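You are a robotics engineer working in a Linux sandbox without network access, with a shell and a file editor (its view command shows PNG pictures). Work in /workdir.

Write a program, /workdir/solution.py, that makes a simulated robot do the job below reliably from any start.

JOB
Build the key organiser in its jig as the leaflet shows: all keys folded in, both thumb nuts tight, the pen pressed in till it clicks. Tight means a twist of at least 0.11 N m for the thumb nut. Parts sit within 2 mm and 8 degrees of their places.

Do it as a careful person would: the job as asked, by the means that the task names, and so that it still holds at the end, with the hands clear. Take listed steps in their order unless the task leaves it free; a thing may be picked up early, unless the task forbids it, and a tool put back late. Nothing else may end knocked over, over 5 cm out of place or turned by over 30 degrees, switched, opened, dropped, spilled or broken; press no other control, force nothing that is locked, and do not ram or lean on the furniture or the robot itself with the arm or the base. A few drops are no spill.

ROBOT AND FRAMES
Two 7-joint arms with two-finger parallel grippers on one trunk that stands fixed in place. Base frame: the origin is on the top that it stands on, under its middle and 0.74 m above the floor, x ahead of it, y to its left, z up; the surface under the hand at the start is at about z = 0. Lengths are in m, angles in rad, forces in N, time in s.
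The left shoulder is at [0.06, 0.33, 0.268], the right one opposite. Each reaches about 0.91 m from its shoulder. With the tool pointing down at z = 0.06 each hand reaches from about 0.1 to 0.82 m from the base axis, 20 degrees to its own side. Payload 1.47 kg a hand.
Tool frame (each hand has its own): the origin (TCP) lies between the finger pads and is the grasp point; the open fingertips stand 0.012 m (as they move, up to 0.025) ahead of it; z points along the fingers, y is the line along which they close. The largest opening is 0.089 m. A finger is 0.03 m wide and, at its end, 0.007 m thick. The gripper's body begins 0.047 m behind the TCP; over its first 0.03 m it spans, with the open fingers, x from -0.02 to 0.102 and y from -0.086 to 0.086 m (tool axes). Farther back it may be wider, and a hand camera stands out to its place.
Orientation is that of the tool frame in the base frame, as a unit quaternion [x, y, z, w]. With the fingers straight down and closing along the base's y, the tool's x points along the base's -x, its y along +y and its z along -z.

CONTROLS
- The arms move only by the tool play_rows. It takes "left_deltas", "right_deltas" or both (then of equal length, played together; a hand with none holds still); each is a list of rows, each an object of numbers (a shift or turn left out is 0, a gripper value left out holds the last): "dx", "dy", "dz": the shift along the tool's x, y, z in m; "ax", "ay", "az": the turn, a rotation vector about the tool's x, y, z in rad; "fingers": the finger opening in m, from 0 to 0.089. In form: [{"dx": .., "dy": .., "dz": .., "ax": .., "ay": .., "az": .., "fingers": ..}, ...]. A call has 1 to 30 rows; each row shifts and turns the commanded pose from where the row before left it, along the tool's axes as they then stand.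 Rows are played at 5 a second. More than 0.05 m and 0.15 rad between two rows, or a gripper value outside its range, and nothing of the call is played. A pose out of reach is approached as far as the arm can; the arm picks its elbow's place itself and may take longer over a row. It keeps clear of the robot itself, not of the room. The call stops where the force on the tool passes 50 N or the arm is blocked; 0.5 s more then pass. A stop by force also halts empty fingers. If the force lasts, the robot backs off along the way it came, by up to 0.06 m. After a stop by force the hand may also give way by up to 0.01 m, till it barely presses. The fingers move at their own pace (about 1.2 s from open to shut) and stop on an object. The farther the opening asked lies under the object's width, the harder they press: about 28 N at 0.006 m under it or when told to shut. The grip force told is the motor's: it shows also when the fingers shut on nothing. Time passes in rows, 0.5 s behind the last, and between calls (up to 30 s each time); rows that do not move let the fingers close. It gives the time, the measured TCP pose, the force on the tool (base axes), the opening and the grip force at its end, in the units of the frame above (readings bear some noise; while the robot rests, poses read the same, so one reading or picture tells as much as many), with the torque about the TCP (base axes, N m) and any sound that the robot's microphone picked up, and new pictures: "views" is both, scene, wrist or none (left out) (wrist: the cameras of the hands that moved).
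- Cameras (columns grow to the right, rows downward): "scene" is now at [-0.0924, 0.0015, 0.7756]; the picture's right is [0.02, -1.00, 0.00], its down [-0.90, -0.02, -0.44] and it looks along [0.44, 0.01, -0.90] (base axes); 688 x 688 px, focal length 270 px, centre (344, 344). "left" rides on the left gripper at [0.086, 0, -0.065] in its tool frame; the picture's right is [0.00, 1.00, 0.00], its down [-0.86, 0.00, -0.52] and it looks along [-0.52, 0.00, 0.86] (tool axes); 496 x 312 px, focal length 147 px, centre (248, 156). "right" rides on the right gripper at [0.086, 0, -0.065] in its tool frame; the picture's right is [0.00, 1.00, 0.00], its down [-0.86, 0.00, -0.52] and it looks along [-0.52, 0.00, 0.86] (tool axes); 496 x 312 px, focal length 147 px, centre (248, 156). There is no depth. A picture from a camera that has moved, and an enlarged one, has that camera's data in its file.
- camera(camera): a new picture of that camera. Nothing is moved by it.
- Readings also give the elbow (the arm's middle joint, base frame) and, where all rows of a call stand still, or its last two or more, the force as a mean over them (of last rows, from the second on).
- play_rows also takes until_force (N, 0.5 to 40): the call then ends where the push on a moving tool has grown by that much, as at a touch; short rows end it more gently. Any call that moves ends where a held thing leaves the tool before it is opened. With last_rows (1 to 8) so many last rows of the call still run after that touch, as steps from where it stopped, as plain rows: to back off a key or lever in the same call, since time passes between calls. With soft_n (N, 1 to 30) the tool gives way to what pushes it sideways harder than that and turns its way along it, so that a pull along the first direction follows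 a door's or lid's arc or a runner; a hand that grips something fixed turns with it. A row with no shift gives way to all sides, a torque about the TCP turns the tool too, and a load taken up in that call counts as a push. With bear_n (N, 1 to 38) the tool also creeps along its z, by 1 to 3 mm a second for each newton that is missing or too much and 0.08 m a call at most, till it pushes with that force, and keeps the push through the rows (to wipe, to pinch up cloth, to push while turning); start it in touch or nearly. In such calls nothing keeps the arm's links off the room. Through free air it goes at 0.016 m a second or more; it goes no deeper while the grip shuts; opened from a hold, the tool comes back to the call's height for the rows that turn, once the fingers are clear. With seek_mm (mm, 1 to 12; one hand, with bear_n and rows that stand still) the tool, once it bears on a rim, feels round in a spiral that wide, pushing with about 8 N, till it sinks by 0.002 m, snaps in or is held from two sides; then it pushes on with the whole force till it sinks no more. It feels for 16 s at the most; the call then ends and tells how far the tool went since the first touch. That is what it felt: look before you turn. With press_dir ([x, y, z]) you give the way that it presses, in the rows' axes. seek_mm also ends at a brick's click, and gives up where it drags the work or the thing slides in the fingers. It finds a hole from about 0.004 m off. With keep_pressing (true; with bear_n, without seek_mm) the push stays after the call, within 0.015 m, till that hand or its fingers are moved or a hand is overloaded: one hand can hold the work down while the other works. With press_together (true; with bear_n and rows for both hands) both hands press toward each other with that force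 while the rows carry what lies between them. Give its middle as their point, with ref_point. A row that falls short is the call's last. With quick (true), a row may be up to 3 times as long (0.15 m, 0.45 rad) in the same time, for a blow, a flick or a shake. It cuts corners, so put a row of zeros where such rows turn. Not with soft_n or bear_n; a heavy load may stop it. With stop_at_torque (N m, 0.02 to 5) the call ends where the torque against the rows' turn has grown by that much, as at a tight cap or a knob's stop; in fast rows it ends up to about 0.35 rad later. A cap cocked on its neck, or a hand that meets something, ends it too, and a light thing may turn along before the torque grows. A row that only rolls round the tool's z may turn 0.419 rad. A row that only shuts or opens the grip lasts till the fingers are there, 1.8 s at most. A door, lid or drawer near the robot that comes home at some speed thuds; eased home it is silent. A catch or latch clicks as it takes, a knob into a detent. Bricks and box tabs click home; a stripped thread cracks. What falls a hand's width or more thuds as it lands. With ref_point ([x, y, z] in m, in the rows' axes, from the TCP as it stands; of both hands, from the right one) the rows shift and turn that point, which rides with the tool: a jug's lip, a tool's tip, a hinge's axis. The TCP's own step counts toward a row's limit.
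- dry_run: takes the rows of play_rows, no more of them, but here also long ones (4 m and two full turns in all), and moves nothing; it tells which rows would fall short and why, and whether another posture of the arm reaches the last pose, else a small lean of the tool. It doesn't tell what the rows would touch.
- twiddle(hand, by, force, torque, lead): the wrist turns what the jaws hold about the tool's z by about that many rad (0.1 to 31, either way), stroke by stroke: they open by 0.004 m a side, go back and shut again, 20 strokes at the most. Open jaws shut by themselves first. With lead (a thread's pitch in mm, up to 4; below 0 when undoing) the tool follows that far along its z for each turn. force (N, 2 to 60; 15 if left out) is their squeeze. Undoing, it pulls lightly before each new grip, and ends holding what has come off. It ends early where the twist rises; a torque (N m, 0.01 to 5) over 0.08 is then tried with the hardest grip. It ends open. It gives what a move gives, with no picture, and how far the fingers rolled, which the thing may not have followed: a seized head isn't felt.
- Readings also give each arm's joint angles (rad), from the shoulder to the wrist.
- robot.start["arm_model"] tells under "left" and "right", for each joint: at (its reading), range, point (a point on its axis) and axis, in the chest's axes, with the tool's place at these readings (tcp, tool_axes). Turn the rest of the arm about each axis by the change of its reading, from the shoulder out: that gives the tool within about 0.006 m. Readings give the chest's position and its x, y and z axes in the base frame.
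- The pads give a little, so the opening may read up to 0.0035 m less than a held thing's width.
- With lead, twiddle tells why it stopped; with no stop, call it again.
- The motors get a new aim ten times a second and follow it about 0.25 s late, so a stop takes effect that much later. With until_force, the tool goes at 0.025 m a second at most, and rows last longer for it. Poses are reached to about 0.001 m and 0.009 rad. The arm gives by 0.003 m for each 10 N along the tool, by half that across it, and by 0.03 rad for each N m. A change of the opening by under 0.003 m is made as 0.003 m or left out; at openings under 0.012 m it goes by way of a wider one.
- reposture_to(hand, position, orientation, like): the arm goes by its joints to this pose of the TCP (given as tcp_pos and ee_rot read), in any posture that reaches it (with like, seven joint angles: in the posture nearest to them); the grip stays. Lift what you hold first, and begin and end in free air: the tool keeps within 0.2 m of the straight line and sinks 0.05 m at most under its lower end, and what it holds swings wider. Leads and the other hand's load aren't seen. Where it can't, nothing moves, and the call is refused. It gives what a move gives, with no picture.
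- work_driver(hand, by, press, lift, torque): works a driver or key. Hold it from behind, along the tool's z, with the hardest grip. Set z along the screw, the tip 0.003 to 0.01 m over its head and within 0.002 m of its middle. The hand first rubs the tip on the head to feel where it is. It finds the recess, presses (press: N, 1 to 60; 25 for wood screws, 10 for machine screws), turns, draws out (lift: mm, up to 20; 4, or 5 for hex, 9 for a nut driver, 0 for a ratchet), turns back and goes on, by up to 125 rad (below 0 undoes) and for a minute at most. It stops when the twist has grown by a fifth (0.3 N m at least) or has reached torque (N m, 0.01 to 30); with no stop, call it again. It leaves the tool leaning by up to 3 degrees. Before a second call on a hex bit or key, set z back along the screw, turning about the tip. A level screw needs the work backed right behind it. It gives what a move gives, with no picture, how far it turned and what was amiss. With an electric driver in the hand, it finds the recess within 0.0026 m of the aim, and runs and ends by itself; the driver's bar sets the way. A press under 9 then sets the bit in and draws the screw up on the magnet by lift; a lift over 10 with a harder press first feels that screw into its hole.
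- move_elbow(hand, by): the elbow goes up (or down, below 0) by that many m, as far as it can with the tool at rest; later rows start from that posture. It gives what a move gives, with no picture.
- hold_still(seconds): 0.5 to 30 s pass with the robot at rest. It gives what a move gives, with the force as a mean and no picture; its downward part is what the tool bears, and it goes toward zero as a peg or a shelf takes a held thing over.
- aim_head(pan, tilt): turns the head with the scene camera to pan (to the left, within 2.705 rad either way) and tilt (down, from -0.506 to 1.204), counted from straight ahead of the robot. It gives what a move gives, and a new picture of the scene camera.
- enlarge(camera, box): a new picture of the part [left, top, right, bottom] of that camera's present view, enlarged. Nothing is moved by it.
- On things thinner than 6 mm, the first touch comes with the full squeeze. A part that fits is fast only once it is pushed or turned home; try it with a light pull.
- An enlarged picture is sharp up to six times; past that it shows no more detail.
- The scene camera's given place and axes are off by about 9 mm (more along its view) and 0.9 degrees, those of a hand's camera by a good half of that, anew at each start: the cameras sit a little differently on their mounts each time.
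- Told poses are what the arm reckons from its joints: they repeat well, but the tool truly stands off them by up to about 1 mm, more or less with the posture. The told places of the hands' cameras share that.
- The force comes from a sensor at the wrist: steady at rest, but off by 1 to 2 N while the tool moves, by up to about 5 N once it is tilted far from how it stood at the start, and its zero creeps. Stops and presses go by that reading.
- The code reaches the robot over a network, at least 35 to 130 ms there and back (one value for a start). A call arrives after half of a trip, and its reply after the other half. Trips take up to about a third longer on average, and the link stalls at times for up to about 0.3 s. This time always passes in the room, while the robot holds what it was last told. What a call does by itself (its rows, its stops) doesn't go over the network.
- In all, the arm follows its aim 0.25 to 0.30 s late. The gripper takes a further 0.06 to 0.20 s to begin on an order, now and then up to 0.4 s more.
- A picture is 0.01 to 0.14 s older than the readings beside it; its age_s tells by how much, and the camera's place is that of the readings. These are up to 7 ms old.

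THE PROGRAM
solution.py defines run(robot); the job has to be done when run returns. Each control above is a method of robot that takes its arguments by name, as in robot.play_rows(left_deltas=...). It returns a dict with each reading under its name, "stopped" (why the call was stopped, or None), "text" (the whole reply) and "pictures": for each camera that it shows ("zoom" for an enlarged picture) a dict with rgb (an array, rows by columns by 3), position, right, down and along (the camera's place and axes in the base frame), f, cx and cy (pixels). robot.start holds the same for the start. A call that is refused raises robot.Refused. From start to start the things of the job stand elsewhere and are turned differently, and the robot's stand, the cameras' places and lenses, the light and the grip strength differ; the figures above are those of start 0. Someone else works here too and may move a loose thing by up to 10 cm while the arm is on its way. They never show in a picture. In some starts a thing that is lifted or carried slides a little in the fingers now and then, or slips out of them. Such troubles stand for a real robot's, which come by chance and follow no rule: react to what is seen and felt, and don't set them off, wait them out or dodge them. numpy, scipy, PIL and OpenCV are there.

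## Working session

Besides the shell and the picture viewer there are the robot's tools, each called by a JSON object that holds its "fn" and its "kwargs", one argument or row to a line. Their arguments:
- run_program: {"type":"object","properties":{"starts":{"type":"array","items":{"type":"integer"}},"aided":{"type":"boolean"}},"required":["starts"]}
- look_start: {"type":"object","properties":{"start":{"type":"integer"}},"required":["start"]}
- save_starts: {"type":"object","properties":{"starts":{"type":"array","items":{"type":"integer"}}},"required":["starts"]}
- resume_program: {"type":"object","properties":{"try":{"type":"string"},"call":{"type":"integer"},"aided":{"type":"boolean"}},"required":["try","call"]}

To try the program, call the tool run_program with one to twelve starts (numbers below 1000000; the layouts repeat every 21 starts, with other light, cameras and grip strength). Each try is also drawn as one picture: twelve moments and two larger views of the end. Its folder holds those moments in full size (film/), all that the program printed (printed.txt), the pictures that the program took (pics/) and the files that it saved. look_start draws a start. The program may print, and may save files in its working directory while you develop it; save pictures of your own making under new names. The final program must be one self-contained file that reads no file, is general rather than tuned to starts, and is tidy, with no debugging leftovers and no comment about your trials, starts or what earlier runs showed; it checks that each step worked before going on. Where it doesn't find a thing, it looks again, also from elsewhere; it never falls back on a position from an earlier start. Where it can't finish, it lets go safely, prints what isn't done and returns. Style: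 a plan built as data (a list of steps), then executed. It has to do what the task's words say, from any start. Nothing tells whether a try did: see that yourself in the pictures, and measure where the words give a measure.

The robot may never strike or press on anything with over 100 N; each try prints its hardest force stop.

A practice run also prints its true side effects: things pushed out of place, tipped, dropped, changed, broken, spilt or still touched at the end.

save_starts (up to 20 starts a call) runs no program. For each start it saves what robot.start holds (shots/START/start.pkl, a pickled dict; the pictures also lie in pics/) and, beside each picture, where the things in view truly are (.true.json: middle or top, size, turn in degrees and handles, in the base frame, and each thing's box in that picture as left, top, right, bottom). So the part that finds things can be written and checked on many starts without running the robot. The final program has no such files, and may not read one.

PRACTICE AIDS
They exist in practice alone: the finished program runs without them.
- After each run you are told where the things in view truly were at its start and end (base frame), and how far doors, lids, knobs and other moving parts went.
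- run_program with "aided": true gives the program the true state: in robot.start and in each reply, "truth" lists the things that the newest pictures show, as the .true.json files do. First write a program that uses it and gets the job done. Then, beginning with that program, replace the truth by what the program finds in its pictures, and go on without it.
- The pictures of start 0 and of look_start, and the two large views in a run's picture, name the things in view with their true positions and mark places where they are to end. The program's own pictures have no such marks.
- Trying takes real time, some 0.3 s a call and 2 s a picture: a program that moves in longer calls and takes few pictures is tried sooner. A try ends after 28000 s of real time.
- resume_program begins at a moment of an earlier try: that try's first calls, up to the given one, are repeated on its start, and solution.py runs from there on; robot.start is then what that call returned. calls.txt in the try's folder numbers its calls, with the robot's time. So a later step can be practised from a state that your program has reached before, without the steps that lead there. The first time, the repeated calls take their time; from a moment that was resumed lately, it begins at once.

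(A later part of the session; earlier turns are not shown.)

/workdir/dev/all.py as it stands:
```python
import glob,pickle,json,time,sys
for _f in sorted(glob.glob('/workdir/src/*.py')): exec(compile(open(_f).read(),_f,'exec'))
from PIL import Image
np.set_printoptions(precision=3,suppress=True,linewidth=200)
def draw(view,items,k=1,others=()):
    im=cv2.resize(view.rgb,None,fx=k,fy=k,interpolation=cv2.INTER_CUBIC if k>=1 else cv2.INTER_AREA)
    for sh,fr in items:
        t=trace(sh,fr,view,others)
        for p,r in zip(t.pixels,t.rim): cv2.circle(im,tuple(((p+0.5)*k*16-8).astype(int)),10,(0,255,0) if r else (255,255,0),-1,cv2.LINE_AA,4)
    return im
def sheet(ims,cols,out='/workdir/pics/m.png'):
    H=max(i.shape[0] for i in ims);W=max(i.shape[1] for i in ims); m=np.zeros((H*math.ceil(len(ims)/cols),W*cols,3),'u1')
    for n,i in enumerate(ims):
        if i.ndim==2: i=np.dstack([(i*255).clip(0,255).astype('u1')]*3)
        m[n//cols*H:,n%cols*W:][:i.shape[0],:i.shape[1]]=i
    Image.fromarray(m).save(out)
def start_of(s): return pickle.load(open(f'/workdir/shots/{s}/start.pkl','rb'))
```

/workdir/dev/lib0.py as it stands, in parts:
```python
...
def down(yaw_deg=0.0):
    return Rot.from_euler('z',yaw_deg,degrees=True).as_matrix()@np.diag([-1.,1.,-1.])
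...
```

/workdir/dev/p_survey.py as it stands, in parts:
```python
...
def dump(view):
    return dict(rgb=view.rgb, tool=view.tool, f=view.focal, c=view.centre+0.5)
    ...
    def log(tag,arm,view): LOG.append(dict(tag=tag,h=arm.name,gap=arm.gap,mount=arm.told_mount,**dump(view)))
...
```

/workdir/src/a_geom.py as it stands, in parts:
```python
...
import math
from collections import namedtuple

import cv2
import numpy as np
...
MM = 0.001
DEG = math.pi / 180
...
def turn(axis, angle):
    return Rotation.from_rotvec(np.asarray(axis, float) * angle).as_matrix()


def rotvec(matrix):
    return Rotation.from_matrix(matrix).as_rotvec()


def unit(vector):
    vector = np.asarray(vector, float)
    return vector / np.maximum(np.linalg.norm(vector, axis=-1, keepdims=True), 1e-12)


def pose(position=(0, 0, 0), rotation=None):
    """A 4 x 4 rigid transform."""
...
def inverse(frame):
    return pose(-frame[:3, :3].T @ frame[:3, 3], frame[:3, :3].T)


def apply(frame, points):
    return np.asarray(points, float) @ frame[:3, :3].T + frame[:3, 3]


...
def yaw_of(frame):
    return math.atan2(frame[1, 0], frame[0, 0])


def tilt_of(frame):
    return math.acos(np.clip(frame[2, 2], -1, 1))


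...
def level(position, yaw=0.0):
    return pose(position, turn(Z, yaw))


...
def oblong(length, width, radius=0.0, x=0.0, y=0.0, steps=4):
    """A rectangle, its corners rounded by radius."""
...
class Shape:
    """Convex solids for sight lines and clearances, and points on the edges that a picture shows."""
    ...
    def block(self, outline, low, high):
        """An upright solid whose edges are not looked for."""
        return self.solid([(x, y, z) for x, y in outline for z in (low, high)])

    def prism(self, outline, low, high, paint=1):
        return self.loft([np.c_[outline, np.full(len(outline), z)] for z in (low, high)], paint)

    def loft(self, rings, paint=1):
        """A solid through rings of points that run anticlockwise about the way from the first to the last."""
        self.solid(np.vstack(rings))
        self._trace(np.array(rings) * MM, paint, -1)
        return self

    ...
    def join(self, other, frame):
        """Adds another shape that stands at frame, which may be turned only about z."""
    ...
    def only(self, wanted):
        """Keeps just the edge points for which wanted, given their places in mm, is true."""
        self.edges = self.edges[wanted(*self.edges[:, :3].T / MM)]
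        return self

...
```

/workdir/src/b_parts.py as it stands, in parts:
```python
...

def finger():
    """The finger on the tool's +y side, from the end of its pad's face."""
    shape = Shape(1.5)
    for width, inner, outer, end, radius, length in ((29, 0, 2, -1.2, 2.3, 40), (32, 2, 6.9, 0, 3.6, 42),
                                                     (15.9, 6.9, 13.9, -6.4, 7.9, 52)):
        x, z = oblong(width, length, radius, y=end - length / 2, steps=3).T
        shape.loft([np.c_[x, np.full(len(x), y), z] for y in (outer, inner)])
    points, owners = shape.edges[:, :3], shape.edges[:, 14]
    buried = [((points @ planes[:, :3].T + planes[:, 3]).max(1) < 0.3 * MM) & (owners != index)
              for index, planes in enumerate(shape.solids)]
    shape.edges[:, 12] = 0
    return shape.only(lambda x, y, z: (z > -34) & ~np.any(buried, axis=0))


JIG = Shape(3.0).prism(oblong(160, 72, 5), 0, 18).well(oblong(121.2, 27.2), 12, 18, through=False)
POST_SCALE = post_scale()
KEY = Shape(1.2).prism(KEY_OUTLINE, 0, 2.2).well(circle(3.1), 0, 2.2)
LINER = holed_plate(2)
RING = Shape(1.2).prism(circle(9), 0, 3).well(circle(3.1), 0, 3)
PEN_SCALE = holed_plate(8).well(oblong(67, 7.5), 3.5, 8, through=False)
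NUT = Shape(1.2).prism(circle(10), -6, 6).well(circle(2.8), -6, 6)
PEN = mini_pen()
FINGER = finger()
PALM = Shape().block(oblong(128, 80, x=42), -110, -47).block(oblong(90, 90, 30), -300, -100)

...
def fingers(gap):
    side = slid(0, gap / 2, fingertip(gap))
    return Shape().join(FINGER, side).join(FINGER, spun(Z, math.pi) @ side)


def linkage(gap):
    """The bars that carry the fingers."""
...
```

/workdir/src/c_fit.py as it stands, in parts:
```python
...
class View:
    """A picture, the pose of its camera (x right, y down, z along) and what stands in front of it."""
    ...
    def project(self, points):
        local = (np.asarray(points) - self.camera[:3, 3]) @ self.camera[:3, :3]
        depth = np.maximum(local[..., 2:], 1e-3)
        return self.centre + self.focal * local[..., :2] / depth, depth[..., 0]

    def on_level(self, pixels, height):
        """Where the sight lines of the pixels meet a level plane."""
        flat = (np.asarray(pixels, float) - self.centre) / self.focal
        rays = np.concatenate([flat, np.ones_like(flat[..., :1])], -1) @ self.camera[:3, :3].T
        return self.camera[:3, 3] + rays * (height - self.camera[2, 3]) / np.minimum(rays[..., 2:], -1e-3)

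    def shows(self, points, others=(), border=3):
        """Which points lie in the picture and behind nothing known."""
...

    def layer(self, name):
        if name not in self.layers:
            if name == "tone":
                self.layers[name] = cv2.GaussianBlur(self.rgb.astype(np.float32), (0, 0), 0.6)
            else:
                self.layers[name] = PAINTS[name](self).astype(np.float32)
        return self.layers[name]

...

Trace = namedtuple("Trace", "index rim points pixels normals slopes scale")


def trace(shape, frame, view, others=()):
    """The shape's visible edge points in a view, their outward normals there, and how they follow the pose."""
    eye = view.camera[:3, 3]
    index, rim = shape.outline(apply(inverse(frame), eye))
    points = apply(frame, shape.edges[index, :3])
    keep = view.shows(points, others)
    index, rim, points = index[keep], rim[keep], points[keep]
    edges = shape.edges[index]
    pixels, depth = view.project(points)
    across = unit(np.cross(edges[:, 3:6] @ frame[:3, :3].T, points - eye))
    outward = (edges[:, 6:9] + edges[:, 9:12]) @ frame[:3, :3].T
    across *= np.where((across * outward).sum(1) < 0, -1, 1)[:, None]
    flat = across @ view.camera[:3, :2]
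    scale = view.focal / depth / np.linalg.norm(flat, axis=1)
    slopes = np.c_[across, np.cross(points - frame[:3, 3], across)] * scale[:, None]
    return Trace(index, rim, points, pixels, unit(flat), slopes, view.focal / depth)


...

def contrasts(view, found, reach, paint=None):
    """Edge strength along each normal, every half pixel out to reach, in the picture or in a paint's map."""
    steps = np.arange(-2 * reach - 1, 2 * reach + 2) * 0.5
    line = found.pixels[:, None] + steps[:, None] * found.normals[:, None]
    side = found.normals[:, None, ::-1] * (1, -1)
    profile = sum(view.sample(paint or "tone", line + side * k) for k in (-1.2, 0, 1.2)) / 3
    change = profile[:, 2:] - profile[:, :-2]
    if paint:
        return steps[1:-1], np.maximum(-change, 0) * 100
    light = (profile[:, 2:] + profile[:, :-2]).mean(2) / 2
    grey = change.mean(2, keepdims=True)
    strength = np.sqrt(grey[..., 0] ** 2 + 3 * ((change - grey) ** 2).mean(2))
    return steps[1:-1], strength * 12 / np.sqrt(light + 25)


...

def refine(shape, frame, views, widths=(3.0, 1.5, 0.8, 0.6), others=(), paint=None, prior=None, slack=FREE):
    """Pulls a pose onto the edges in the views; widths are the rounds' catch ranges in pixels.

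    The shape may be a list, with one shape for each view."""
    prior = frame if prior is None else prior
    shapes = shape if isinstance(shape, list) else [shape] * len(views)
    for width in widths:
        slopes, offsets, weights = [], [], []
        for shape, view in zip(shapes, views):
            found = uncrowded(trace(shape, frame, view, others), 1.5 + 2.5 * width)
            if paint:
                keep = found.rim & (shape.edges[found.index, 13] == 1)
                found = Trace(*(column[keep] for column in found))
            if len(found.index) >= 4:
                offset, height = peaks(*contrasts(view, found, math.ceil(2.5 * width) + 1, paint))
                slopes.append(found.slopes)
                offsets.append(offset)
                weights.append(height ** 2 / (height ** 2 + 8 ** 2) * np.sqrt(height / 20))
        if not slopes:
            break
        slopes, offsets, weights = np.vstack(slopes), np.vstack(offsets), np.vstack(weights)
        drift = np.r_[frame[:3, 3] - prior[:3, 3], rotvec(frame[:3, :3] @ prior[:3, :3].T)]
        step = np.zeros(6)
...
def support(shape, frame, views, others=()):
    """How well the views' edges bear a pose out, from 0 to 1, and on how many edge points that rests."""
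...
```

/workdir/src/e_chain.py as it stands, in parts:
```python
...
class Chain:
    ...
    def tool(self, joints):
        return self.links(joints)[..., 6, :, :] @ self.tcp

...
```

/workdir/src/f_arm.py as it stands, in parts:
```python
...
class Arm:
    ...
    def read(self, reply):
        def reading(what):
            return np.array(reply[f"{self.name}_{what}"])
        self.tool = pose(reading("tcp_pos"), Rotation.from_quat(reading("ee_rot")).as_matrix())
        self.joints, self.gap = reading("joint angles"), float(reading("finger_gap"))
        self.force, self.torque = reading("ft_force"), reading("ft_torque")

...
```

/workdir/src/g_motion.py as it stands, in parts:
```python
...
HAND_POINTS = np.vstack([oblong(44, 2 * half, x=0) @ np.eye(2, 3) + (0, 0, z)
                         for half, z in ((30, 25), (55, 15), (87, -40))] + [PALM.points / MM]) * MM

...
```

View /workdir/pics/m.png

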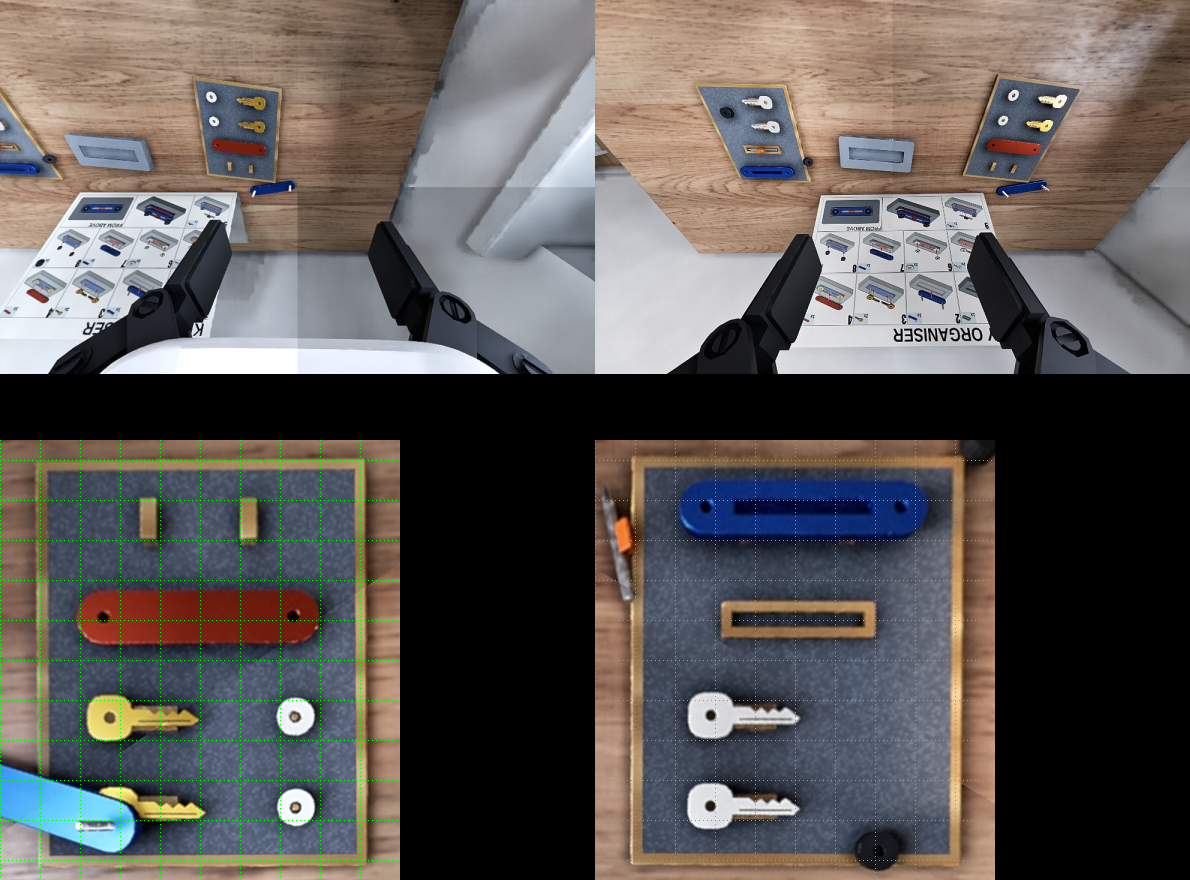

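```bash
cd /workdir; export OMP_NUM_THREADS=1; python3 - <<'E'
p='/workdir/src/b_parts.py'; s=open(p).read()
s=s.replace('''def finger():''','''def parts_board(stands):
    """A board with its felt, whose rim is looked for, and the little stands that carry the parts."""
    shape = Shape(8.0).prism(oblong(158, 198), 7.9, 8).only(lambda x, y, z: z > 7.95)
    shape.block(oblong(170, 210), 0, 7.7)
    for length, width, x, y, top in stands:
        shape.block(oblong(length, width, x=x, y=y), 8, top)
    return shape


def finger():''')
s=s.replace('''JIG = Shape(3.0)''','''KEY_STANDS = [(36, 11, -28, y, 16) for y in (-30, -75)]
PLATE_STANDS = [(8, 21, x, y, 16) for y in (70, 20) for x in (25, -25)]
BRASS_BOARD = parts_board(KEY_STANDS + PLATE_STANDS + [(11, 11, 48, y, 16) for y in (-30, -75)])
STEEL_BOARD = parts_board(KEY_STANDS + PLATE_STANDS[:2] + [(77, 5, 0, y, 13) for y in (13.5, 26.5)]
                          + [(5, 18, x, 20, 13) for x in (36, -36)])
BOARD = parts_board([])
LEAFLET = Shape(10.0).loft([[(x, y, z) for y, z in ((-96, 0), (96, 0), (1, 265), (-1, 265))] for x in (-210, 210)])
JIG = Shape(3.0)''')
open(p,'w').write(s)

p='/workdir/src/c_fit.py'; s=open(p).read()
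a=s.index('    def layer(self, name):'); b=s.index('Trace = namedtuple')
s=s[:a]+'''    def from_above(self, centre, radius, pitch):
        """The square round centre as a camera at the same place would see it looking straight down."""
        eye, size = self.camera[:3, 3], int(2 * radius / pitch)
        plan = View(np.empty((size, size, 0)), pose(eye, turn(X, math.pi)), (eye[2] - centre[2]) / pitch,
                    size / 2 + (eye - centre)[:2] * (1, -1) / pitch, self.screens)
        pixels = self.project(plan.on_level(np.dstack(np.meshgrid(*[np.arange(size)] * 2)), centre[2]))[0]
        finer = pitch * self.focal / np.linalg.norm(centre - eye)
        plan.rgb = sample(cv2.GaussianBlur(self.tone, (0, 0), max(0.35 * finer, 0.3)), pixels)
        plan.open = sample(self.open, pixels, cv2.BORDER_CONSTANT)
        return plan

    @cached_property
    def tone(self):
        return cv2.GaussianBlur(self.rgb.astype(np.float32), (0, 0), 0.6)

    @cached_property
    def open(self):
        """One where the picture is not covered by a screen, else zero."""
        mask = np.ones(self.size[::-1], np.float32)
        for shape, frame in self.screens:
            for corners in shape.corners:
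                pixels, depth = self.project(apply(frame, corners))
                if depth.min() > 20 * MM:
                    cv2.fillConvexPoly(mask, cv2.convexHull(pixels.round().astype(np.int32)), 0)
        return cv2.erode(mask, np.ones((7, 7)))

    def cues(self, paint, blur):
        """Two layers for the direction of any edge, as a doubled angle, and two for the way out of the paint."""
        if (paint, blur) not in self.layers:
            if blur:
                layers = cv2.GaussianBlur(self.cues(paint, 0), (0, 0), blur) * blur
            else:
                root = np.sqrt(self.tone + 20)
                colour = 2 * root - root.mean(2, keepdims=True)
                (dx, px), (dy, py) = ([cv2.Sobel(layer, -1, *way, scale=1 / 8) for layer in (colour, paint(self.tone))]
                                      for way in ((1, 0), (0, 1)))
                edge = np.dstack([(dx * dx - dy * dy).mean(2), 2 * (dx * dy).mean(2)])
                edge /= (dx * dx + dy * dy).mean(2, keepdims=True) + 0.4 ** 2
                outward = -np.dstack([px, py]) / (np.hypot(px, py)[..., None] + 0.12)
                layers = np.dstack([edge, outward]) * self.open[..., None]
            self.layers[paint, blur] = layers.astype(np.float32)
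        return self.layers[paint, blur]


def sample(image, pixels, border=cv2.BORDER_REPLICATE):
    grid = pixels.reshape(-1, pixels.shape[-2], 2).astype(np.float32)
    return cv2.remap(image, grid, None, cv2.INTER_LINEAR, borderMode=border).reshape(pixels.shape[:-1] + image.shape[2:])


'''+s[b:]
s=s.replace('''def contrasts(view, found, reach, paint=None):
    """Edge strength along each normal, every half pixel out to reach, in the picture or in a paint's map."""''','''def contrasts(view, found, reach):
    """Edge strength along each normal, every half pixel out to reach."""''')
s=s.replace('''view.sample(paint or "tone", line + side * k)''','''sample(view.tone, line + side * k)''')
s=s.replace('''    if paint:
        return steps[1:-1], np.maximum(-change, 0) * 100
''','')
s=s.replace('''others=(), paint=None, prior=None''','''others=(), prior=None''')
s=s.replace('''            if paint:
                keep = found.rim & (shape.edges[found.index, 13] == 1)
                found = Trace(*(column[keep] for column in found))
''','')
s=s.replace("math.ceil(2.5 * width) + 1, paint))","math.ceil(2.5 * width) + 1))")
s+='''

def cue_weights(normals, painted):
    """What each layer of the cues counts for on an edge with this outward normal."""
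    x, y = normals[..., 0], normals[..., 1]
    return np.stack([x * x - y * y, 2 * x * y, x * painted, y * painted], -1)


def silhouette_marks(shape, positions, rotations, view, paint, blur):
    """How well the silhouette fits the view's blurred cues, for many poses at once."""
    edges = shape.edges[shape.edges[:, 15] < 0]
    edges = edges[::1 + len(edges) // 260].astype(np.float32)
    to_camera = (view.camera[:3, :3].T @ rotations).astype(np.float32)
    origin = ((positions - view.camera[:3, 3]) @ view.camera[:3, :3]).astype(np.float32)
    eyes = -(origin[:, None] @ to_camera)[:, 0]
    front_a, front_b = (eyes @ faces.T > (faces * edges[:, :3]).sum(1) for faces in (edges[:, 6:9], edges[:, 9:12]))
    which, index = np.nonzero(front_a != front_b)
    points, tangents, outward = ((to_camera @ vectors.T)[which, :, index]
                                 for vectors in (edges[:, :3], edges[:, 3:6], edges[:, 6:9] + edges[:, 9:12]))
    points += origin[which]
    across = np.cross(tangents, points)
    normals = unit(across[:, :2]) * np.sign((across * outward).sum(1))[:, None]
    pixels = view.centre + view.focal * points[:, :2] / np.maximum(points[:, 2:], 1e-3)
    pixels = np.resize(pixels, (len(pixels) // 1000 + 1, 1000, 2))
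    cues = sample(view.cues(paint, blur), pixels, cv2.BORDER_CONSTANT).reshape(-1, 4)[:len(index)]
    marks = (cues * cue_weights(normals, edges[index, 13] == 1)).sum(1)
    return np.bincount(which, marks, len(positions)) / (np.bincount(which, minlength=len(positions)) + 1)


def search(shape, paint, frames, views, spread, blurs=(2.5, 1.8, 1.2, 0.8, 0.6), crowd=240):
    """The best pose near the frames, by a crowd of trial poses that closes in; blurs are in mm.

    The spread is that of shifts along and turns about the base axes. The shape may be a list, one for each view."""
    dice = np.random.default_rng(0)
    shapes = shape if isinstance(shape, list) else [shape] * len(views)
    middle = shapes[0].points.mean(0)
    places, rotations = np.array([apply(frame, middle) for frame in frames]), np.array(frames)[:, :3, :3]
    for step, blur in enumerate(np.repeat(blurs, 2)):
        parents = np.arange(crowd * (1 if step else 3)) % len(places)
        moves = dice.normal(size=(len(parents), 6)) * spread * 0.72 ** step * dice.uniform(0.2, 1, (len(parents), 1))
        moves[:len(places)] = 0
        places = places[parents] + moves[:, :3]
        rotations = Rotation.from_rotvec(moves[:, 3:]).as_matrix() @ rotations[parents]
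        marks = 0
        for shape, view in zip(shapes, views):
            pixels = blur * MM * view.focal / view.project(places[0])[1]
            marks = marks + silhouette_marks(shape, places - rotations @ middle, rotations, view, paint,
                                             1.5 ** round(math.log(max(pixels, 1), 1.5)))
        best = np.argsort(-marks)[:12]
        places, rotations = places[best], rotations[best]
    return pose(places[0] - rotations[0] @ middle, rotations[0])


def propose(kind, view, centre, radius, most):
    """Likely poses of a kind of thing round centre, by sliding its silhouettes over the view from above."""
    middle = kind.shape.points.mean(0)
    reach = np.linalg.norm(kind.shape.points - middle, axis=1).max()
    centre = np.r_[centre[:2], kind.height * MM]
    plan = view.from_above(centre, radius + reach, kind.pitch * MM)
    cues, anchor = plan.cues(kind.paint, 1.2), plan.project(centre)[0]
    best, which = np.zeros(cues.shape[:2], np.float32), np.zeros(cues.shape[:2], int)
    for index, rotation in enumerate(kind.attitudes):
        found = trace(kind.shape, pose(centre - rotation @ middle, rotation), plan, screened=False)
        offsets = (found.pixels - anchor).round().astype(int)[found.rim]
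        low = np.minimum(offsets.min(0), 0)
        stencil = np.zeros((*(np.maximum(offsets.max(0), 0) - low + 1)[::-1], 4), np.float32)
        painted = kind.shape.edges[found.index, 13] == 1
        np.add.at(stencil, tuple((offsets - low).T[::-1]), cue_weights(found.normals, painted)[found.rim] / len(offsets))
        if (stencil.shape[:2] < np.array(best.shape)).all():
            marks = cv2.matchTemplate(cues, stencil, cv2.TM_CCORR)
            window = np.s_[-low[1]:-low[1] + marks.shape[0], -low[0]:-low[0] + marks.shape[1]]
            which[window][marks > best[window]] = index
            best[window] = np.maximum(best[window], marks)
    apart_by = 2 * int(0.4 * min(reach, 25 * MM) / MM / kind.pitch) + 1
    rows, columns = np.nonzero((best == cv2.dilate(best, np.ones((apart_by, apart_by)))) & (best > 0.1))
    proposals = []
    for k in np.argsort(-best[rows, columns])[:most]:
        rotation, place = kind.attitudes[which[rows[k], columns[k]]], plan.on_level((columns[k], rows[k]), centre[2])
        proposals.append((best[rows[k], columns[k]], pose(place - rotation @ middle, rotation)))
    return proposals
'''
s=s.replace('''def trace(shape, frame, view, others=()):''','''def trace(shape, frame, view, others=(), screened=True):''')
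s=s.replace('''    keep = view.shows(points, others)
    index, rim, points = index[keep], rim[keep], points[keep]
''','''    if screened:
        keep = view.shows(points, others)
        index, rim, points = index[keep], rim[keep], points[keep]
''')
open(p,'w').write(s)
p='/workdir/src/a_geom.py'; s=open(p).read()
s=s.replace("from collections import namedtuple\n","from collections import namedtuple\nfrom functools import cached_property\n")
open(p,'w').write(s)
E
cat > src/d_kinds.py <<'E'


# ---------------------------------------------------------------- what each kind of thing looks like

def tint(rgb, more, less):
    return (rgb[..., more] - rgb[..., less]) / np.sqrt(rgb.max(-1) + 20)


def ramp(values, low, high):
    return ((values - low) / (high - low)).clip(0, 1)


def blue(rgb):
    return ramp(tint(rgb, 2, 0), 3.3, 6)


def red(rgb):
    return ramp(tint(rgb, 0, 1), 4, 6.5)


def grey(rgb):
    return ramp(tint(rgb, 2, 0), -4, 0)


def black(rgb):
    return 1 - ramp(rgb.max(-1), 35, 90)


def white(rgb):
    return ramp(rgb.min(-1), 70, 220)


def brassy(rgb):
    return ramp(rgb[..., 1], 60, 220) / 2 + ramp(tint(rgb, 1, 2) - tint(rgb, 0, 1), 0.5, 4) / 2


def attitudes(yaws, *leans):
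    """Turns about the upright, in degrees, of a thing that lies flat or has a lean: a roll and a pitch."""
    return [turn(Z, yaw * DEG) @ turn(Y, pitch * DEG) @ turn(X, roll * DEG)
            for roll, pitch in leans or [(0, 0)] for yaw in yaws]


Kind = namedtuple("Kind", "name shape paint height pitch attitudes")

PLATE_ATTITUDES = attitudes(range(0, 180, 4), (0, 0), (0, 18), (35, 0))
KEY_ATTITUDES = attitudes(range(0, 360, 8)) + attitudes(range(0, 360, 12), (45, 0), (0, 35))

A_LEAFLET = Kind("leaflet", LEAFLET, grey, 132.5, 5, attitudes(range(60, 121, 3)))
A_BOARD = Kind("parts board", BOARD, grey, 6, 4, attitudes(range(0, 180, 3)))
A_JIG = Kind("jig", JIG, grey, 9, 3, attitudes(range(0, 180, 4)))
A_POST_SCALE = Kind("post scale", POST_SCALE, blue, 28, 2, PLATE_ATTITUDES)
A_BRASS_KEY = Kind("brass key", KEY, brassy, 15, 1.3, KEY_ATTITUDES)
A_LINER = Kind("liner", LINER, red, 15, 2, PLATE_ATTITUDES)
A_STEEL_KEY = Kind("steel key", KEY, white, 15, 1.3, KEY_ATTITUDES)
A_RING = Kind("spacer ring", RING, white, 15, 1, attitudes([0]) + attitudes(range(0, 360, 45), (40, 0)))
A_PEN_SCALE = Kind("pen scale", PEN_SCALE, blue, 18, 2, PLATE_ATTITUDES)
A_NUT = Kind("thumb nut", NUT, black, 10, 1, attitudes([0]) + attitudes(range(0, 360, 30), (25, 0), (55, 0), (90, 0)))
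A_PEN = Kind("pen", PEN, red, 9, 1.3, attitudes(range(0, 360, 8), (0, 0), (75, 0), (-75, 0)))
E
cat > dev/data.py <<'E'
exec(open('/workdir/dev/all.py').read())
import os
DIRS={int(d.split('start')[1]):d for d in sorted(glob.glob('/workdir/runs/00[89]_start*'))}
def load(s,verbose=False):
    d=pickle.load(open(DIRS[s]+'/log.pkl','rb')); L=d['log']; mounts={}; c=f'/tmp/mount{s}.pkl'
    if os.path.exists(c) and not verbose: mounts=pickle.load(open(c,'rb'))
    else:
      for h in ('left','right'):
        F=[l for l in L if l['h']==h and l['tag'] in('open','shut')]; t=time.time()
        v=[View(l['rgb'],l['mount'],l['f'],l['c']) for l in F]; sh=[fingers(l['gap']) for l in F]; sl=np.array([8*MM]*3+[1*DEG]*3)
        D=search(sh,black,[np.eye(4)],v,np.array([7*MM]*3+[0.3*DEG]*3))
        D=refine(sh,D,v,(4,3,2,1.2,0.8,0.6,0.6),prior=np.eye(4),slack=sl)
        mounts[h]=inverse(D)@F[0]['mount']
        if verbose: print(s,h,(mounts[h][:3,3]-F[0]['mount'][:3,3])*1000,rotvec(D[:3,:3])/DEG,np.round(support(sh,D,v),2),round(time.time()-t,2))
      pickle.dump(mounts,open(c,'wb'))
    def view(l):
        v=View(l['rgb'],l['tool']@mounts[l['h']],l['f'],l['c'],[(x,l['tool']) for x in(fingers(l['gap']),linkage(l['gap']),PALM)]); v.tool=l['tool']; return v
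    truth=list({(t['name'],tuple(t['centre'])):t for t in d['truth']}.values())
    return [view(l) for l in L if l['tag']=='over'],[view(l) for l in L if l['tag']=='board'],truth
E
cat > /tmp/a.py <<'E'
exec(open('/workdir/dev/data.py').read())
ims=[]
for s in DIRS:
    O,B,T=load(s,True)
E
python3 /tmp/a.py
```

```text
0 left [-3.943  0.984 -1.324] [ 0.224 -1.108 -0.019] [  0.76 342.  ] 0.48
0 right [ 4.094  0.34  -4.059] [-0.303  0.982  0.284] [  0.68 344.  ] 0.46
17 left [-3.171 -0.767 -1.061] [-0.482  0.199  0.093] [  0.73 343.  ] 0.37
17 right [-1.844 -0.125  8.204] [ 0.06   0.141 -0.698] [  0.84 341.  ] 0.37
11 left [-2.71   3.51   1.807] [0.207 0.804 0.631] [  0.66 342.  ] 0.37
11 right [-5.589  2.84   9.34 ] [-0.19  -0.455 -0.221] [  0.67 333.  ] 0.33
12 left [ 2.816 -4.345  4.633] [ 0.039  0.13  -0.529] [  0.75 344.  ] 0.33
12 right [-2.013  2.113 12.127] [-0.439 -0.255  0.06 ] [  0.71 328.  ] 0.31
13 left [ 5.019 -0.186  1.475] [-0.018  0.405 -0.289] [  0.84 349.  ] 0.31
13 right [-2.918 -3.217 -0.429] [-0.31   0.251  0.765] [  0.77 342.  ] 0.4
14 left [-2.52  -0.375  3.842] [ 0.17   0.057 -0.518] [  0.76 347.  ] 0.44
14 right [ 4.093 -5.7   -0.421] [-0.466  0.569 -0.322] [  0.84 349.  ] 0.45
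16 left [-1.652 -2.703 -9.309] [-0.117 -0.51   0.551] [  0.85 325.  ] 0.32
16 right [-6.225  3.584  5.376] [-0.164  0.465 -0.339] [  0.84 338.  ] 0.38
19 left [0.458 5.365 4.444] [ 0.491 -0.25  -0.005] [  0.68 343.  ] 0.46
19 right [ 4.291  1.12  -5.585] [-0.082  0.924 -0.297] [  0.63 344.  ] 0.46
2 left [-6.25   2.786 12.867] [-0.225  0.137 -0.709] [  0.75 321.  ] 0.39
2 right [ 9.373  6.243 -4.497] [-0.078  0.737 -0.644] [  0.7 350. ] 0.28
6 left [-8.591  0.889  9.238] [-0.162 -0.301  0.419] [  0.78 331.  ] 0.28
6 right [ 4.148  1.583 -6.81 ] [-0.6   0.24  0.5 ] [  0.76 344.  ] 0.32
8 left [-1.366  0.667 -5.54 ] [ 0.082  0.373 -0.306] [  0.76 334.  ] 0.3
8 right [-1.482  2.691  1.101] [-0.583 -0.219  0.082] [  0.83 343.  ] 0.28
9 left [2.795 0.529 1.463] [ 0.353  0.315 -0.021] [  0.75 349.  ] 0.28
9 right [-3.981 -1.903  0.9  ] [-0.759  0.234 -0.012] [  0.75 343.  ] 0.29
```

```bash
cd /workdir; export OMP_NUM_THREADS=1; cat > dev/det.py <<'E'
exec(open('/workdir/dev/data.py').read())
NAMES={'leaflet':'leaflet','parts board':'board','jig':'jig','post scale':'post scale','brass key':'brass','liner':'liner','steel key':'steel','spacer ring':'ring','pen scale':'pen scale','thumb nut':'nut','pen':'mini pen'}
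def mid(sh): return (sh.points.max(0)+sh.points.min(0))/2
def err(kind,fr,T):
    c=apply(fr,mid(kind.shape)); ts=[t for t in T if NAMES[kind.name] in t['name']]
    if not ts: return 999,None
    t=min(ts,key=lambda t:np.linalg.norm(c-t['centre'])); return np.linalg.norm((c-t['centre'])[:2 if kind.pitch>2.5 else 3])*1000,t
E
cat > /tmp/a.py <<'E'
exec(open('/workdir/dev/det.py').read())
ims=[]
for s in DIRS:
    O,B,T=load(s); out=[]; t0=time.time(); items=[]
    for kind,cx in ((A_LEAFLET,0.55),(A_BOARD,0.3),(A_JIG,0.3)):
        P=sorted([p for v in O for p in propose(kind,v,np.array([cx,v.camera[1,3],0]),0.35,3)],key=lambda p:-p[0])
        R=[]
        for m,fr in P:
            fr=level(fr[:3,3]*(1,1,0),yaw_of(fr))
            fr=search(kind.shape,kind.paint,[fr],O,np.array([.015,.015,0,0,0,3*DEG]),blurs=(8,5,3),crowd=80)
            fr=refine(kind.shape,fr,O,(3,2,1.2,.8),slack=np.array([.03,.03,.002,.1*DEG,.1*DEG,.3]))
            sp,n=support(kind.shape,fr,O); mk=np.mean([silhouette_marks(kind.shape,fr[None,:3,3],fr[None,:3,:3],v,kind.paint,1.5) for v in O])
            e,t=err(kind,fr,T); R.append(f'{m:.2f}/{mk:.2f}/{sp:.2f}/{e:.0f}')
            if e<40: items.append((kind.shape,fr))
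        print(s,kind.name[:5],' '.join(R))
    if len(ims)<2: ims+=[draw(v,items,0.66) for v in O]
print(time.time()-t0); sheet(ims,2)
E
python3 /tmp/a.py
```

```text
0 leafl 0.67/0.58/0.00/5 0.50/0.38/0.00/111 0.43/0.08/0.00/413 0.37/0.32/0.00/33 0.31/0.05/0.00/473 0.30/0.20/0.00/22
0 parts 1.37/1.47/0.00/1 1.32/1.03/0.00/1 0.80/1.47/0.00/1 0.74/0.17/0.00/280 0.74/1.00/0.00/1 0.69/1.47/0.00/1
0 jig 1.49/1.27/0.00/1 1.15/1.27/0.00/1 0.85/0.78/0.00/331 0.82/0.81/0.00/244 0.81/0.63/0.00/259 0.76/0.58/0.00/233
17 leafl 0.74/0.69/0.00/5 0.47/0.11/0.00/387 0.45/0.45/0.00/40 0.41/0.28/0.00/117 0.40/0.28/0.00/200 0.38/0.30/0.00/216
17 parts 1.38/1.23/0.00/3 1.35/1.63/0.00/2 1.32/1.63/0.00/2 0.76/1.23/0.00/3 0.76/0.16/0.00/263 0.71/1.63/0.00/2
17 jig 1.37/1.60/0.00/3 0.88/0.40/0.00/270 0.85/0.63/0.00/171 0.79/0.77/0.00/325 0.74/0.72/0.00/314 0.73/0.69/0.00/243
11 leafl 0.66/0.54/0.00/4 0.49/0.34/0.00/114 0.41/0.30/0.00/59 0.41/0.25/0.00/61 0.40/0.12/0.00/433 0.36/0.12/0.00/433
11 parts 1.25/0.95/0.00/0 1.25/0.98/0.00/2 0.72/0.97/0.00/1 0.70/0.09/0.00/289 0.69/0.14/0.00/305 0.65/0.50/0.00/90
11 jig 1.36/1.12/0.00/4 0.98/1.11/0.00/4 0.90/0.70/0.00/352 0.90/0.72/0.00/213 0.80/0.72/0.00/213 0.79/0.84/0.00/148
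12 leafl 0.61/0.41/0.00/23 0.60/0.76/0.00/1 0.42/0.25/0.00/79 0.39/0.26/0.00/79 0.32/0.08/0.00/315 0.30/0.11/0.00/436
12 parts 1.32/1.26/0.00/0 1.30/0.97/0.00/1 1.07/1.26/0.00/1 0.83/0.38/0.00/299 0.77/0.35/0.00/275 0.76/0.31/0.00/299
12 jig 1.49/1.14/0.00/1 0.90/0.78/0.00/342 0.86/0.79/0.00/352 0.86/0.71/0.00/328 0.77/0.57/0.00/262 0.74/0.67/0.00/259
13 leafl 0.60/0.66/0.00/4 0.57/0.43/0.00/65 0.40/0.26/0.00/48 0.39/0.42/0.00/115 0.38/0.22/0.00/75 0.32/0.13/0.00/384
13 parts 1.39/1.62/0.00/1 1.23/1.21/0.00/1 0.87/0.65/0.00/184 0.80/0.69/0.00/176 0.79/0.58/0.00/90 0.71/0.58/0.00/90
13 jig 1.44/1.35/0.00/1 1.04/1.35/0.00/1 0.92/0.84/0.00/259 0.88/1.34/0.00/1 0.73/0.64/0.00/197 0.73/0.84/0.00/259
14 leafl 0.53/0.56/0.00/5 0.52/0.46/0.00/6 0.36/0.30/0.00/129 0.33/0.21/0.00/68 0.25/0.13/0.00/79 0.24/0.13/0.00/312
14 parts 1.37/1.04/0.00/1 1.29/1.56/0.00/0 0.79/1.04/0.00/1 0.74/0.34/0.00/314 0.73/0.31/0.00/278 0.71/1.52/0.00/1
14 jig 1.43/1.19/0.00/1 0.82/1.19/0.00/1 0.81/0.76/0.00/398 0.80/0.80/0.00/337 0.77/0.60/0.00/206 0.76/0.56/0.00/217
16 leafl 0.73/0.72/0.00/3 0.60/0.44/0.00/39 0.37/0.21/0.00/51 0.36/0.36/0.00/152 0.33/0.11/0.00/173 0.30/0.12/0.00/177
16 parts 1.36/1.61/0.00/1 1.32/1.61/0.00/1 1.18/1.17/0.00/1 0.80/0.25/0.00/281 0.73/0.24/0.00/269 0.71/1.13/0.00/30
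16 jig 1.51/1.62/0.00/1 1.38/1.62/0.00/1 1.01/0.73/0.00/249 0.86/0.72/0.00/248 0.79/0.73/0.00/249 0.77/0.68/0.00/184
19 leafl 0.65/0.74/0.00/4 0.63/0.48/0.00/42 0.43/0.46/0.00/2 0.34/0.30/0.00/144 0.33/0.12/0.00/433 0.31/0.11/0.00/217
19 parts 1.39/1.67/0.00/1 1.22/1.32/0.00/6 0.81/1.67/0.00/2 0.74/1.33/0.00/5 0.73/0.38/0.00/278 0.72/0.83/0.00/31
19 jig 1.37/1.48/0.00/3 1.25/1.48/0.00/4 1.01/0.74/0.00/312 0.93/0.73/0.00/312 0.78/0.70/0.00/167 0.75/0.69/0.00/206
2 leafl 0.59/0.44/0.00/19 0.58/0.70/0.00/4 0.40/0.07/0.00/437 0.40/0.26/0.00/79 0.36/0.07/0.00/351 0.36/0.22/0.00/59
2 parts 1.37/1.53/0.00/2 1.31/1.15/0.00/1 0.80/1.50/0.00/2 0.78/1.15/0.00/1 0.76/0.09/0.00/239 0.71/0.24/0.00/273
2 jig 1.45/1.29/0.00/2 1.29/1.28/0.00/2 0.91/0.63/0.00/214 0.89/0.78/0.00/373 0.86/0.85/0.00/325 0.76/0.55/0.00/249
6 leafl 0.68/0.67/0.00/3 0.43/0.22/0.00/430 0.41/0.43/0.00/112 0.37/0.10/0.00/511 0.34/0.18/0.00/186 0.34/0.24/0.00/117
6 parts 1.29/0.99/0.00/2 1.19/1.32/0.00/2 1.13/1.31/0.00/2 0.80/1.33/0.00/2 0.77/0.99/0.00/1 0.69/0.18/0.00/243
6 jig 1.06/1.06/0.00/2 1.04/0.81/0.00/327 0.93/1.02/0.00/1 0.85/0.67/0.00/305 0.80/0.72/0.00/248 0.77/0.72/0.00/289
8 leafl 0.63/0.71/0.00/3 0.55/0.46/0.00/25 0.37/0.36/0.00/6 0.31/0.21/0.00/36 0.30/0.33/0.00/109 0.30/0.32/0.00/155
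8 parts 1.38/1.34/0.00/3 1.26/1.41/0.00/2 0.81/1.40/0.00/2 0.74/0.64/0.00/88 0.74/1.31/0.00/3 0.72/0.37/0.00/288
8 jig 1.40/1.27/0.00/2 0.88/0.82/0.00/372 0.86/1.27/0.00/2 0.84/0.75/0.00/301 0.77/0.73/0.00/254 0.72/0.81/0.00/184
9 leafl 0.55/0.74/0.00/4 0.53/0.46/0.00/40 0.36/0.25/0.00/76 0.33/0.08/0.00/441 0.31/0.25/0.00/76 0.28/0.08/0.00/339
9 parts 1.34/1.62/0.00/2 1.20/1.05/0.00/3 0.77/0.19/0.00/271 0.75/0.25/0.00/277 0.67/0.26/0.00/270 0.66/1.05/0.00/3
9 jig 1.41/1.40/0.00/3 1.09/1.40/0.00/3 0.87/0.77/0.00/230 0.86/0.80/0.00/255 0.76/0.73/0.00/371 0.75/0.90/0.00/307
5.678054571151733
```

View /workdir/pics/m.png

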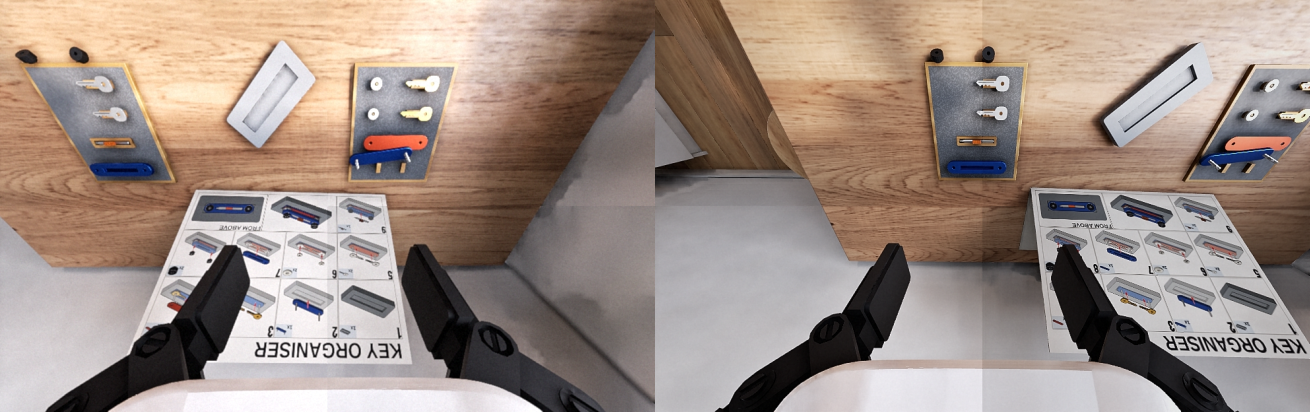

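```bash
cd /workdir; export OMP_NUM_THREADS=1; python3 - <<'E'
p='/workdir/src/b_parts.py'; s=open(p).read()
s=s.replace('''PALM = Shape().block(oblong(128, 80, x=42), -110, -47).block(oblong(90, 90, 30), -300, -100)''','''PALM = Shape().block(oblong(60, 90, x=8), -100, -47)
BULK = Shape().block(oblong(128, 80, x=42), -110, -47).block(oblong(90, 90, 30, steps=1), -300, -100)''')
open(p,'w').write(s)
E
sed -i 's/PALM.points/BULK.points/' src/g_motion.py
cat > /tmp/a.py <<'E'
exec(open('/workdir/dev/det.py').read())
def inner(kind,fr,v):
    t=trace(kind.shape,fr,v); k=t.rim&(kind.shape.edges[t.index,13]==1)&(kind.shape.edges[t.index,15]<0)
    if k.sum()<3: return 0
    px=t.pixels[k]-t.normals[k]*(t.scale[k]*1.8*MM)[:,None]
    return kind.paint(sample(v.tone,px[None])[0]).mean()
for s in map(int,sys.argv[1:]):
    O,B,T=load(s); t0=time.time()
    for V in (B[:2],B[2:]):
        c=min([np.array(t['centre']) for t in T if 'board' in t['name']],key=lambda c:np.linalg.norm(c[:2]-V[0].tool[:2,3]))
        left=c[1]>-0.05
        for kind in ((A_POST_SCALE,A_BRASS_KEY,A_LINER,A_RING) if left else (A_STEEL_KEY,A_PEN_SCALE,A_NUT,A_PEN)):
            t1=time.time()
            P=sorted([p for v in V for p in propose(kind,v,c,0.17,5)],key=lambda p:-p[0]); R=[]; done=[]; t2=time.time()
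            for m,fr in P[:6]:
                if any(np.linalg.norm(apply(fr,kind.shape.points.mean(0))-d)<0.012 for d in done): continue
                fr=search(kind.shape,kind.paint,[fr],V,np.array([5*MM,5*MM,8*MM,18*DEG,18*DEG,8*DEG]))
                fr=refine(kind.shape,fr,V,(2,1.2,.8,.6))
                done.append(apply(fr,kind.shape.points.mean(0)))
                sp,n=support(kind.shape,fr,V); mk=np.mean([silhouette_marks(kind.shape,fr[None,:3,3],fr[None,:3,:3],v,kind.paint,1.) for v in V])
                e,t=err(kind,fr,T); R.append(f'{m:.2f}/{mk:.2f}/{sp:.2f}/{np.mean([inner(kind,fr,v) for v in V]):.2f}'+(f'[{e:.0f},{tilt_of(fr)/DEG:.0f}|{t["tilt"]}]' if e<12 else ''))
            print(s,kind.name[:7],f'{t2-t1:.1f}+{time.time()-t2:.1f}s',' '.join(R[:4]))
E
python3 /tmp/a.py 0 2 11 14
```

```text
0 post sc 3.4+1.2s 0.90/0.94/0.68/0.85[3,16|18] 0.52/0.30/0.30/0.54 0.50/0.19/0.33/0.08 0.47/0.40/0.49/0.16
0 brass k 6.6+1.4s 1.21/1.13/0.76/0.86[2,1|0] 1.16/1.01/0.78/0.73[2,3|0] 0.74/0.72/0.42/0.33 0.72/0.64/0.35/0.32
0 liner 3.0+0.9s 1.30/1.21/0.61/0.82[2,3|0] 0.62/0.68/0.73/0.00 0.55/0.48/0.46/0.00 0.50/0.35/0.38/0.00
0 spacer  0.7+0.7s 1.27/1.22/0.74/1.00[3,4|0] 1.19/1.14/0.71/1.00[3,3|0] 0.68/0.71/0.36/0.31 0.67/0.53/0.44/0.19
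0 steel k 6.5+1.3s 1.16/1.19/0.84/0.88[3,2|0] 1.15/1.16/0.84/0.89[4,5|0] 0.75/0.60/0.56/0.19 0.66/0.51/0.35/0.10
0 pen sca 3.1+1.1s 1.38/1.28/0.73/0.96[2,0|0] 0.47/0.37/0.41/0.00 0.46/0.31/0.26/0.00 0.46/0.41/0.38/0.00
0 thumb n 2.5+0.6s 1.27/0.96/0.53/0.70[4,17|21] 1.18/0.64/0.37/0.51[8,37|52] 0.65/0.59/0.44/0.53
0 pen 9.0+1.0s 0.83/0.61/0.56/0.00 0.83/0.55/0.51/0.00 0.82/0.50/0.54/0.00 0.79/0.56/0.55/0.00
2 post sc 3.3+0.9s 0.73/0.87/0.75/0.82[1,32|33] 0.54/0.46/0.50/0.00 0.47/0.22/0.30/0.00 0.44/0.20/0.30/0.08
2 brass k 6.1+1.4s 1.13/1.11/0.81/0.51[1,1|0] 0.65/0.58/0.35/0.14 0.65/0.53/0.33/0.11 0.65/0.58/0.41/0.17
2 liner 3.2+1.0s 1.37/1.44/0.79/1.00[1,0|0] 0.61/0.60/0.64/0.00 0.44/0.53/0.56/0.00 0.43/0.36/0.42/0.00
2 spacer  0.7+0.9s 1.40/1.38/0.76/0.85[1,3|0] 0.61/0.72/0.59/0.42 0.54/0.40/0.30/0.47 0.53/0.56/0.35/0.05
2 steel k 6.5+1.2s 1.29/1.26/0.69/0.98[3,1|0] 1.27/1.26/0.70/0.99[3,1|0] 0.98/0.88/0.46/0.63 0.91/0.79/0.56/0.60
2 pen sca 3.3+1.2s 1.35/1.24/0.64/0.96[2,1|0] 0.73/0.58/0.35/0.58 0.51/0.43/0.35/0.00 0.48/0.32/0.31/0.00
2 thumb n 2.7+0.7s 1.34/0.79/0.44/0.50[1,10|21] 1.32/0.79/0.35/0.64[3,61|19] 0.72/0.64/0.39/0.62 0.66/0.49/0.44/0.00
2 pen 9.0+0.7s 0.78/0.71/0.62/0.78[4,80|90] 0.78/0.74/0.72/0.80[4,87|90] 0.78/0.59/0.52/0.00 0.76/0.52/0.53/0.00
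11 post sc 3.1+1.0s 0.83/0.82/0.51/0.89[6,17|16] 0.54/0.29/0.35/0.02 0.44/0.25/0.29/0.03 0.43/0.24/0.29/0.04
11 brass k 7.0+1.4s 0.87/0.78/0.61/0.41[7,5|0] 0.80/0.70/0.56/0.29[6,19|14] 0.76/0.70/0.56/0.29[6,19|14] 0.68/0.68/0.45/0.25
11 liner 1.9+0.6s 1.34/1.35/0.67/0.98[6,6|0] 0.76/0.76/0.63/0.00 0.69/0.76/0.63/0.00 0.47/0.45/0.67/0.00
11 spacer  0.4+0.4s 1.43/1.35/0.76/1.00[8,10|0] 1.38/1.32/0.72/1.00[7,13|0] 0.68/0.58/0.28/0.96 0.64/0.32/0.28/0.63
11 steel k 4.0+0.7s 1.23/1.29/0.76/0.96[3,5|0] 1.21/1.31/0.79/0.95[2,1|0] 0.94/0.81/0.35/0.50 0.88/0.80/0.45/0.46
11 pen sca 3.1+1.0s 1.32/1.22/0.68/1.00[1,1|0] 0.53/0.36/0.30/0.11 0.52/0.43/0.34/0.08 0.52/0.43/0.34/0.06
11 thumb n 2.3+0.8s 1.26/0.97/0.48/0.87[2,42|21] 1.09/0.76/0.57/0.50[7,37|0] 0.88/0.74/0.59/0.50[7,36|0] 0.70/0.45/0.42/0.00
11 pen 9.9+1.1s 0.75/0.56/0.56/0.00 0.75/0.59/0.54/0.00 0.74/0.58/0.52/0.00 0.74/0.58/0.52/0.00
14 post sc 2.7+1.0s 0.95/0.89/0.62/0.94[2,0|0] 0.58/0.32/0.27/0.64 0.48/0.45/0.50/0.06 0.47/0.21/0.28/0.00
14 brass k 6.5+1.8s 0.91/0.83/0.65/0.57[1,2|0] 0.76/0.73/0.65/0.51[1,3|0] 0.70/0.63/0.36/0.36 0.68/0.62/0.37/0.36
14 liner 3.4+1.0s 1.25/1.29/0.76/0.85[1,1|0] 0.65/0.55/0.34/0.27 0.65/0.73/0.65/0.00 0.62/0.67/0.50/0.00
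14 spacer  0.8+0.8s 1.38/1.40/0.82/1.00[0,3|0] 1.36/1.37/0.84/1.00[1,2|0] 0.70/0.59/0.31/0.80 0.70/0.53/0.40/0.15
14 steel k 6.9+1.2s 1.28/1.18/0.86/0.70[2,1|0] 1.27/1.19/0.87/0.69[2,0|0] 0.84/0.61/0.48/0.12 0.81/0.60/0.48/0.12
14 pen sca 3.1+1.2s 1.37/1.26/0.77/0.93[1,1|0] 0.48/0.38/0.34/0.00 0.47/0.35/0.33/0.00 0.46/0.35/0.32/0.00
14 thumb n 2.5+0.7s 1.46/0.93/0.59/0.60[1,7|0] 1.09/0.80/0.52/0.97[5,34|0] 0.70/0.51/0.35/0.62 0.68/0.43/0.32/0.71
14 pen 8.9+0.9s 0.75/0.55/0.56/0.00 0.74/0.55/0.56/0.00 0.74/0.54/0.54/0.00 0.74/0.52/0.53/0.00
```

```bash
cd /workdir; export OMP_NUM_THREADS=1; cat > /tmp/b.py <<'E'
exec(open('/workdir/dev/data.py').read())
ims=[]
for s,h in ((0,'right'),(11,'left')):
    L=pickle.load(open(DIRS[s]+'/log.pkl','rb'))['log']; m=pickle.load(open(f'/tmp/mount{s}.pkl','rb'))[h]
    for l in L:
        if l['h']==h and l['tag'] in('open','shut'):
            print(l['gap'],l['f'],l['c']); ims.append(draw(View(l['rgb'],m,l['f'],l['c']),[(fingers(l['gap']),np.eye(4))],1.4))
sheet(ims,2)
E
python3 /tmp/b.py; grep -n "play_rows" runs/009_start11/calls.txt | head -4 | cut -c1-300
```

```text
0.0888 294.3 [252.  20.]
0.0175 588.5 [252. -48.]
0.0888 294.3 [248.  18.]
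0.0175 588.5 [248. -52.]
8:8 6.2 s play_rows
10:10 8.0 s play_rows
17:17 11.2 s play_rows
19:19 13.0 s play_rows
```

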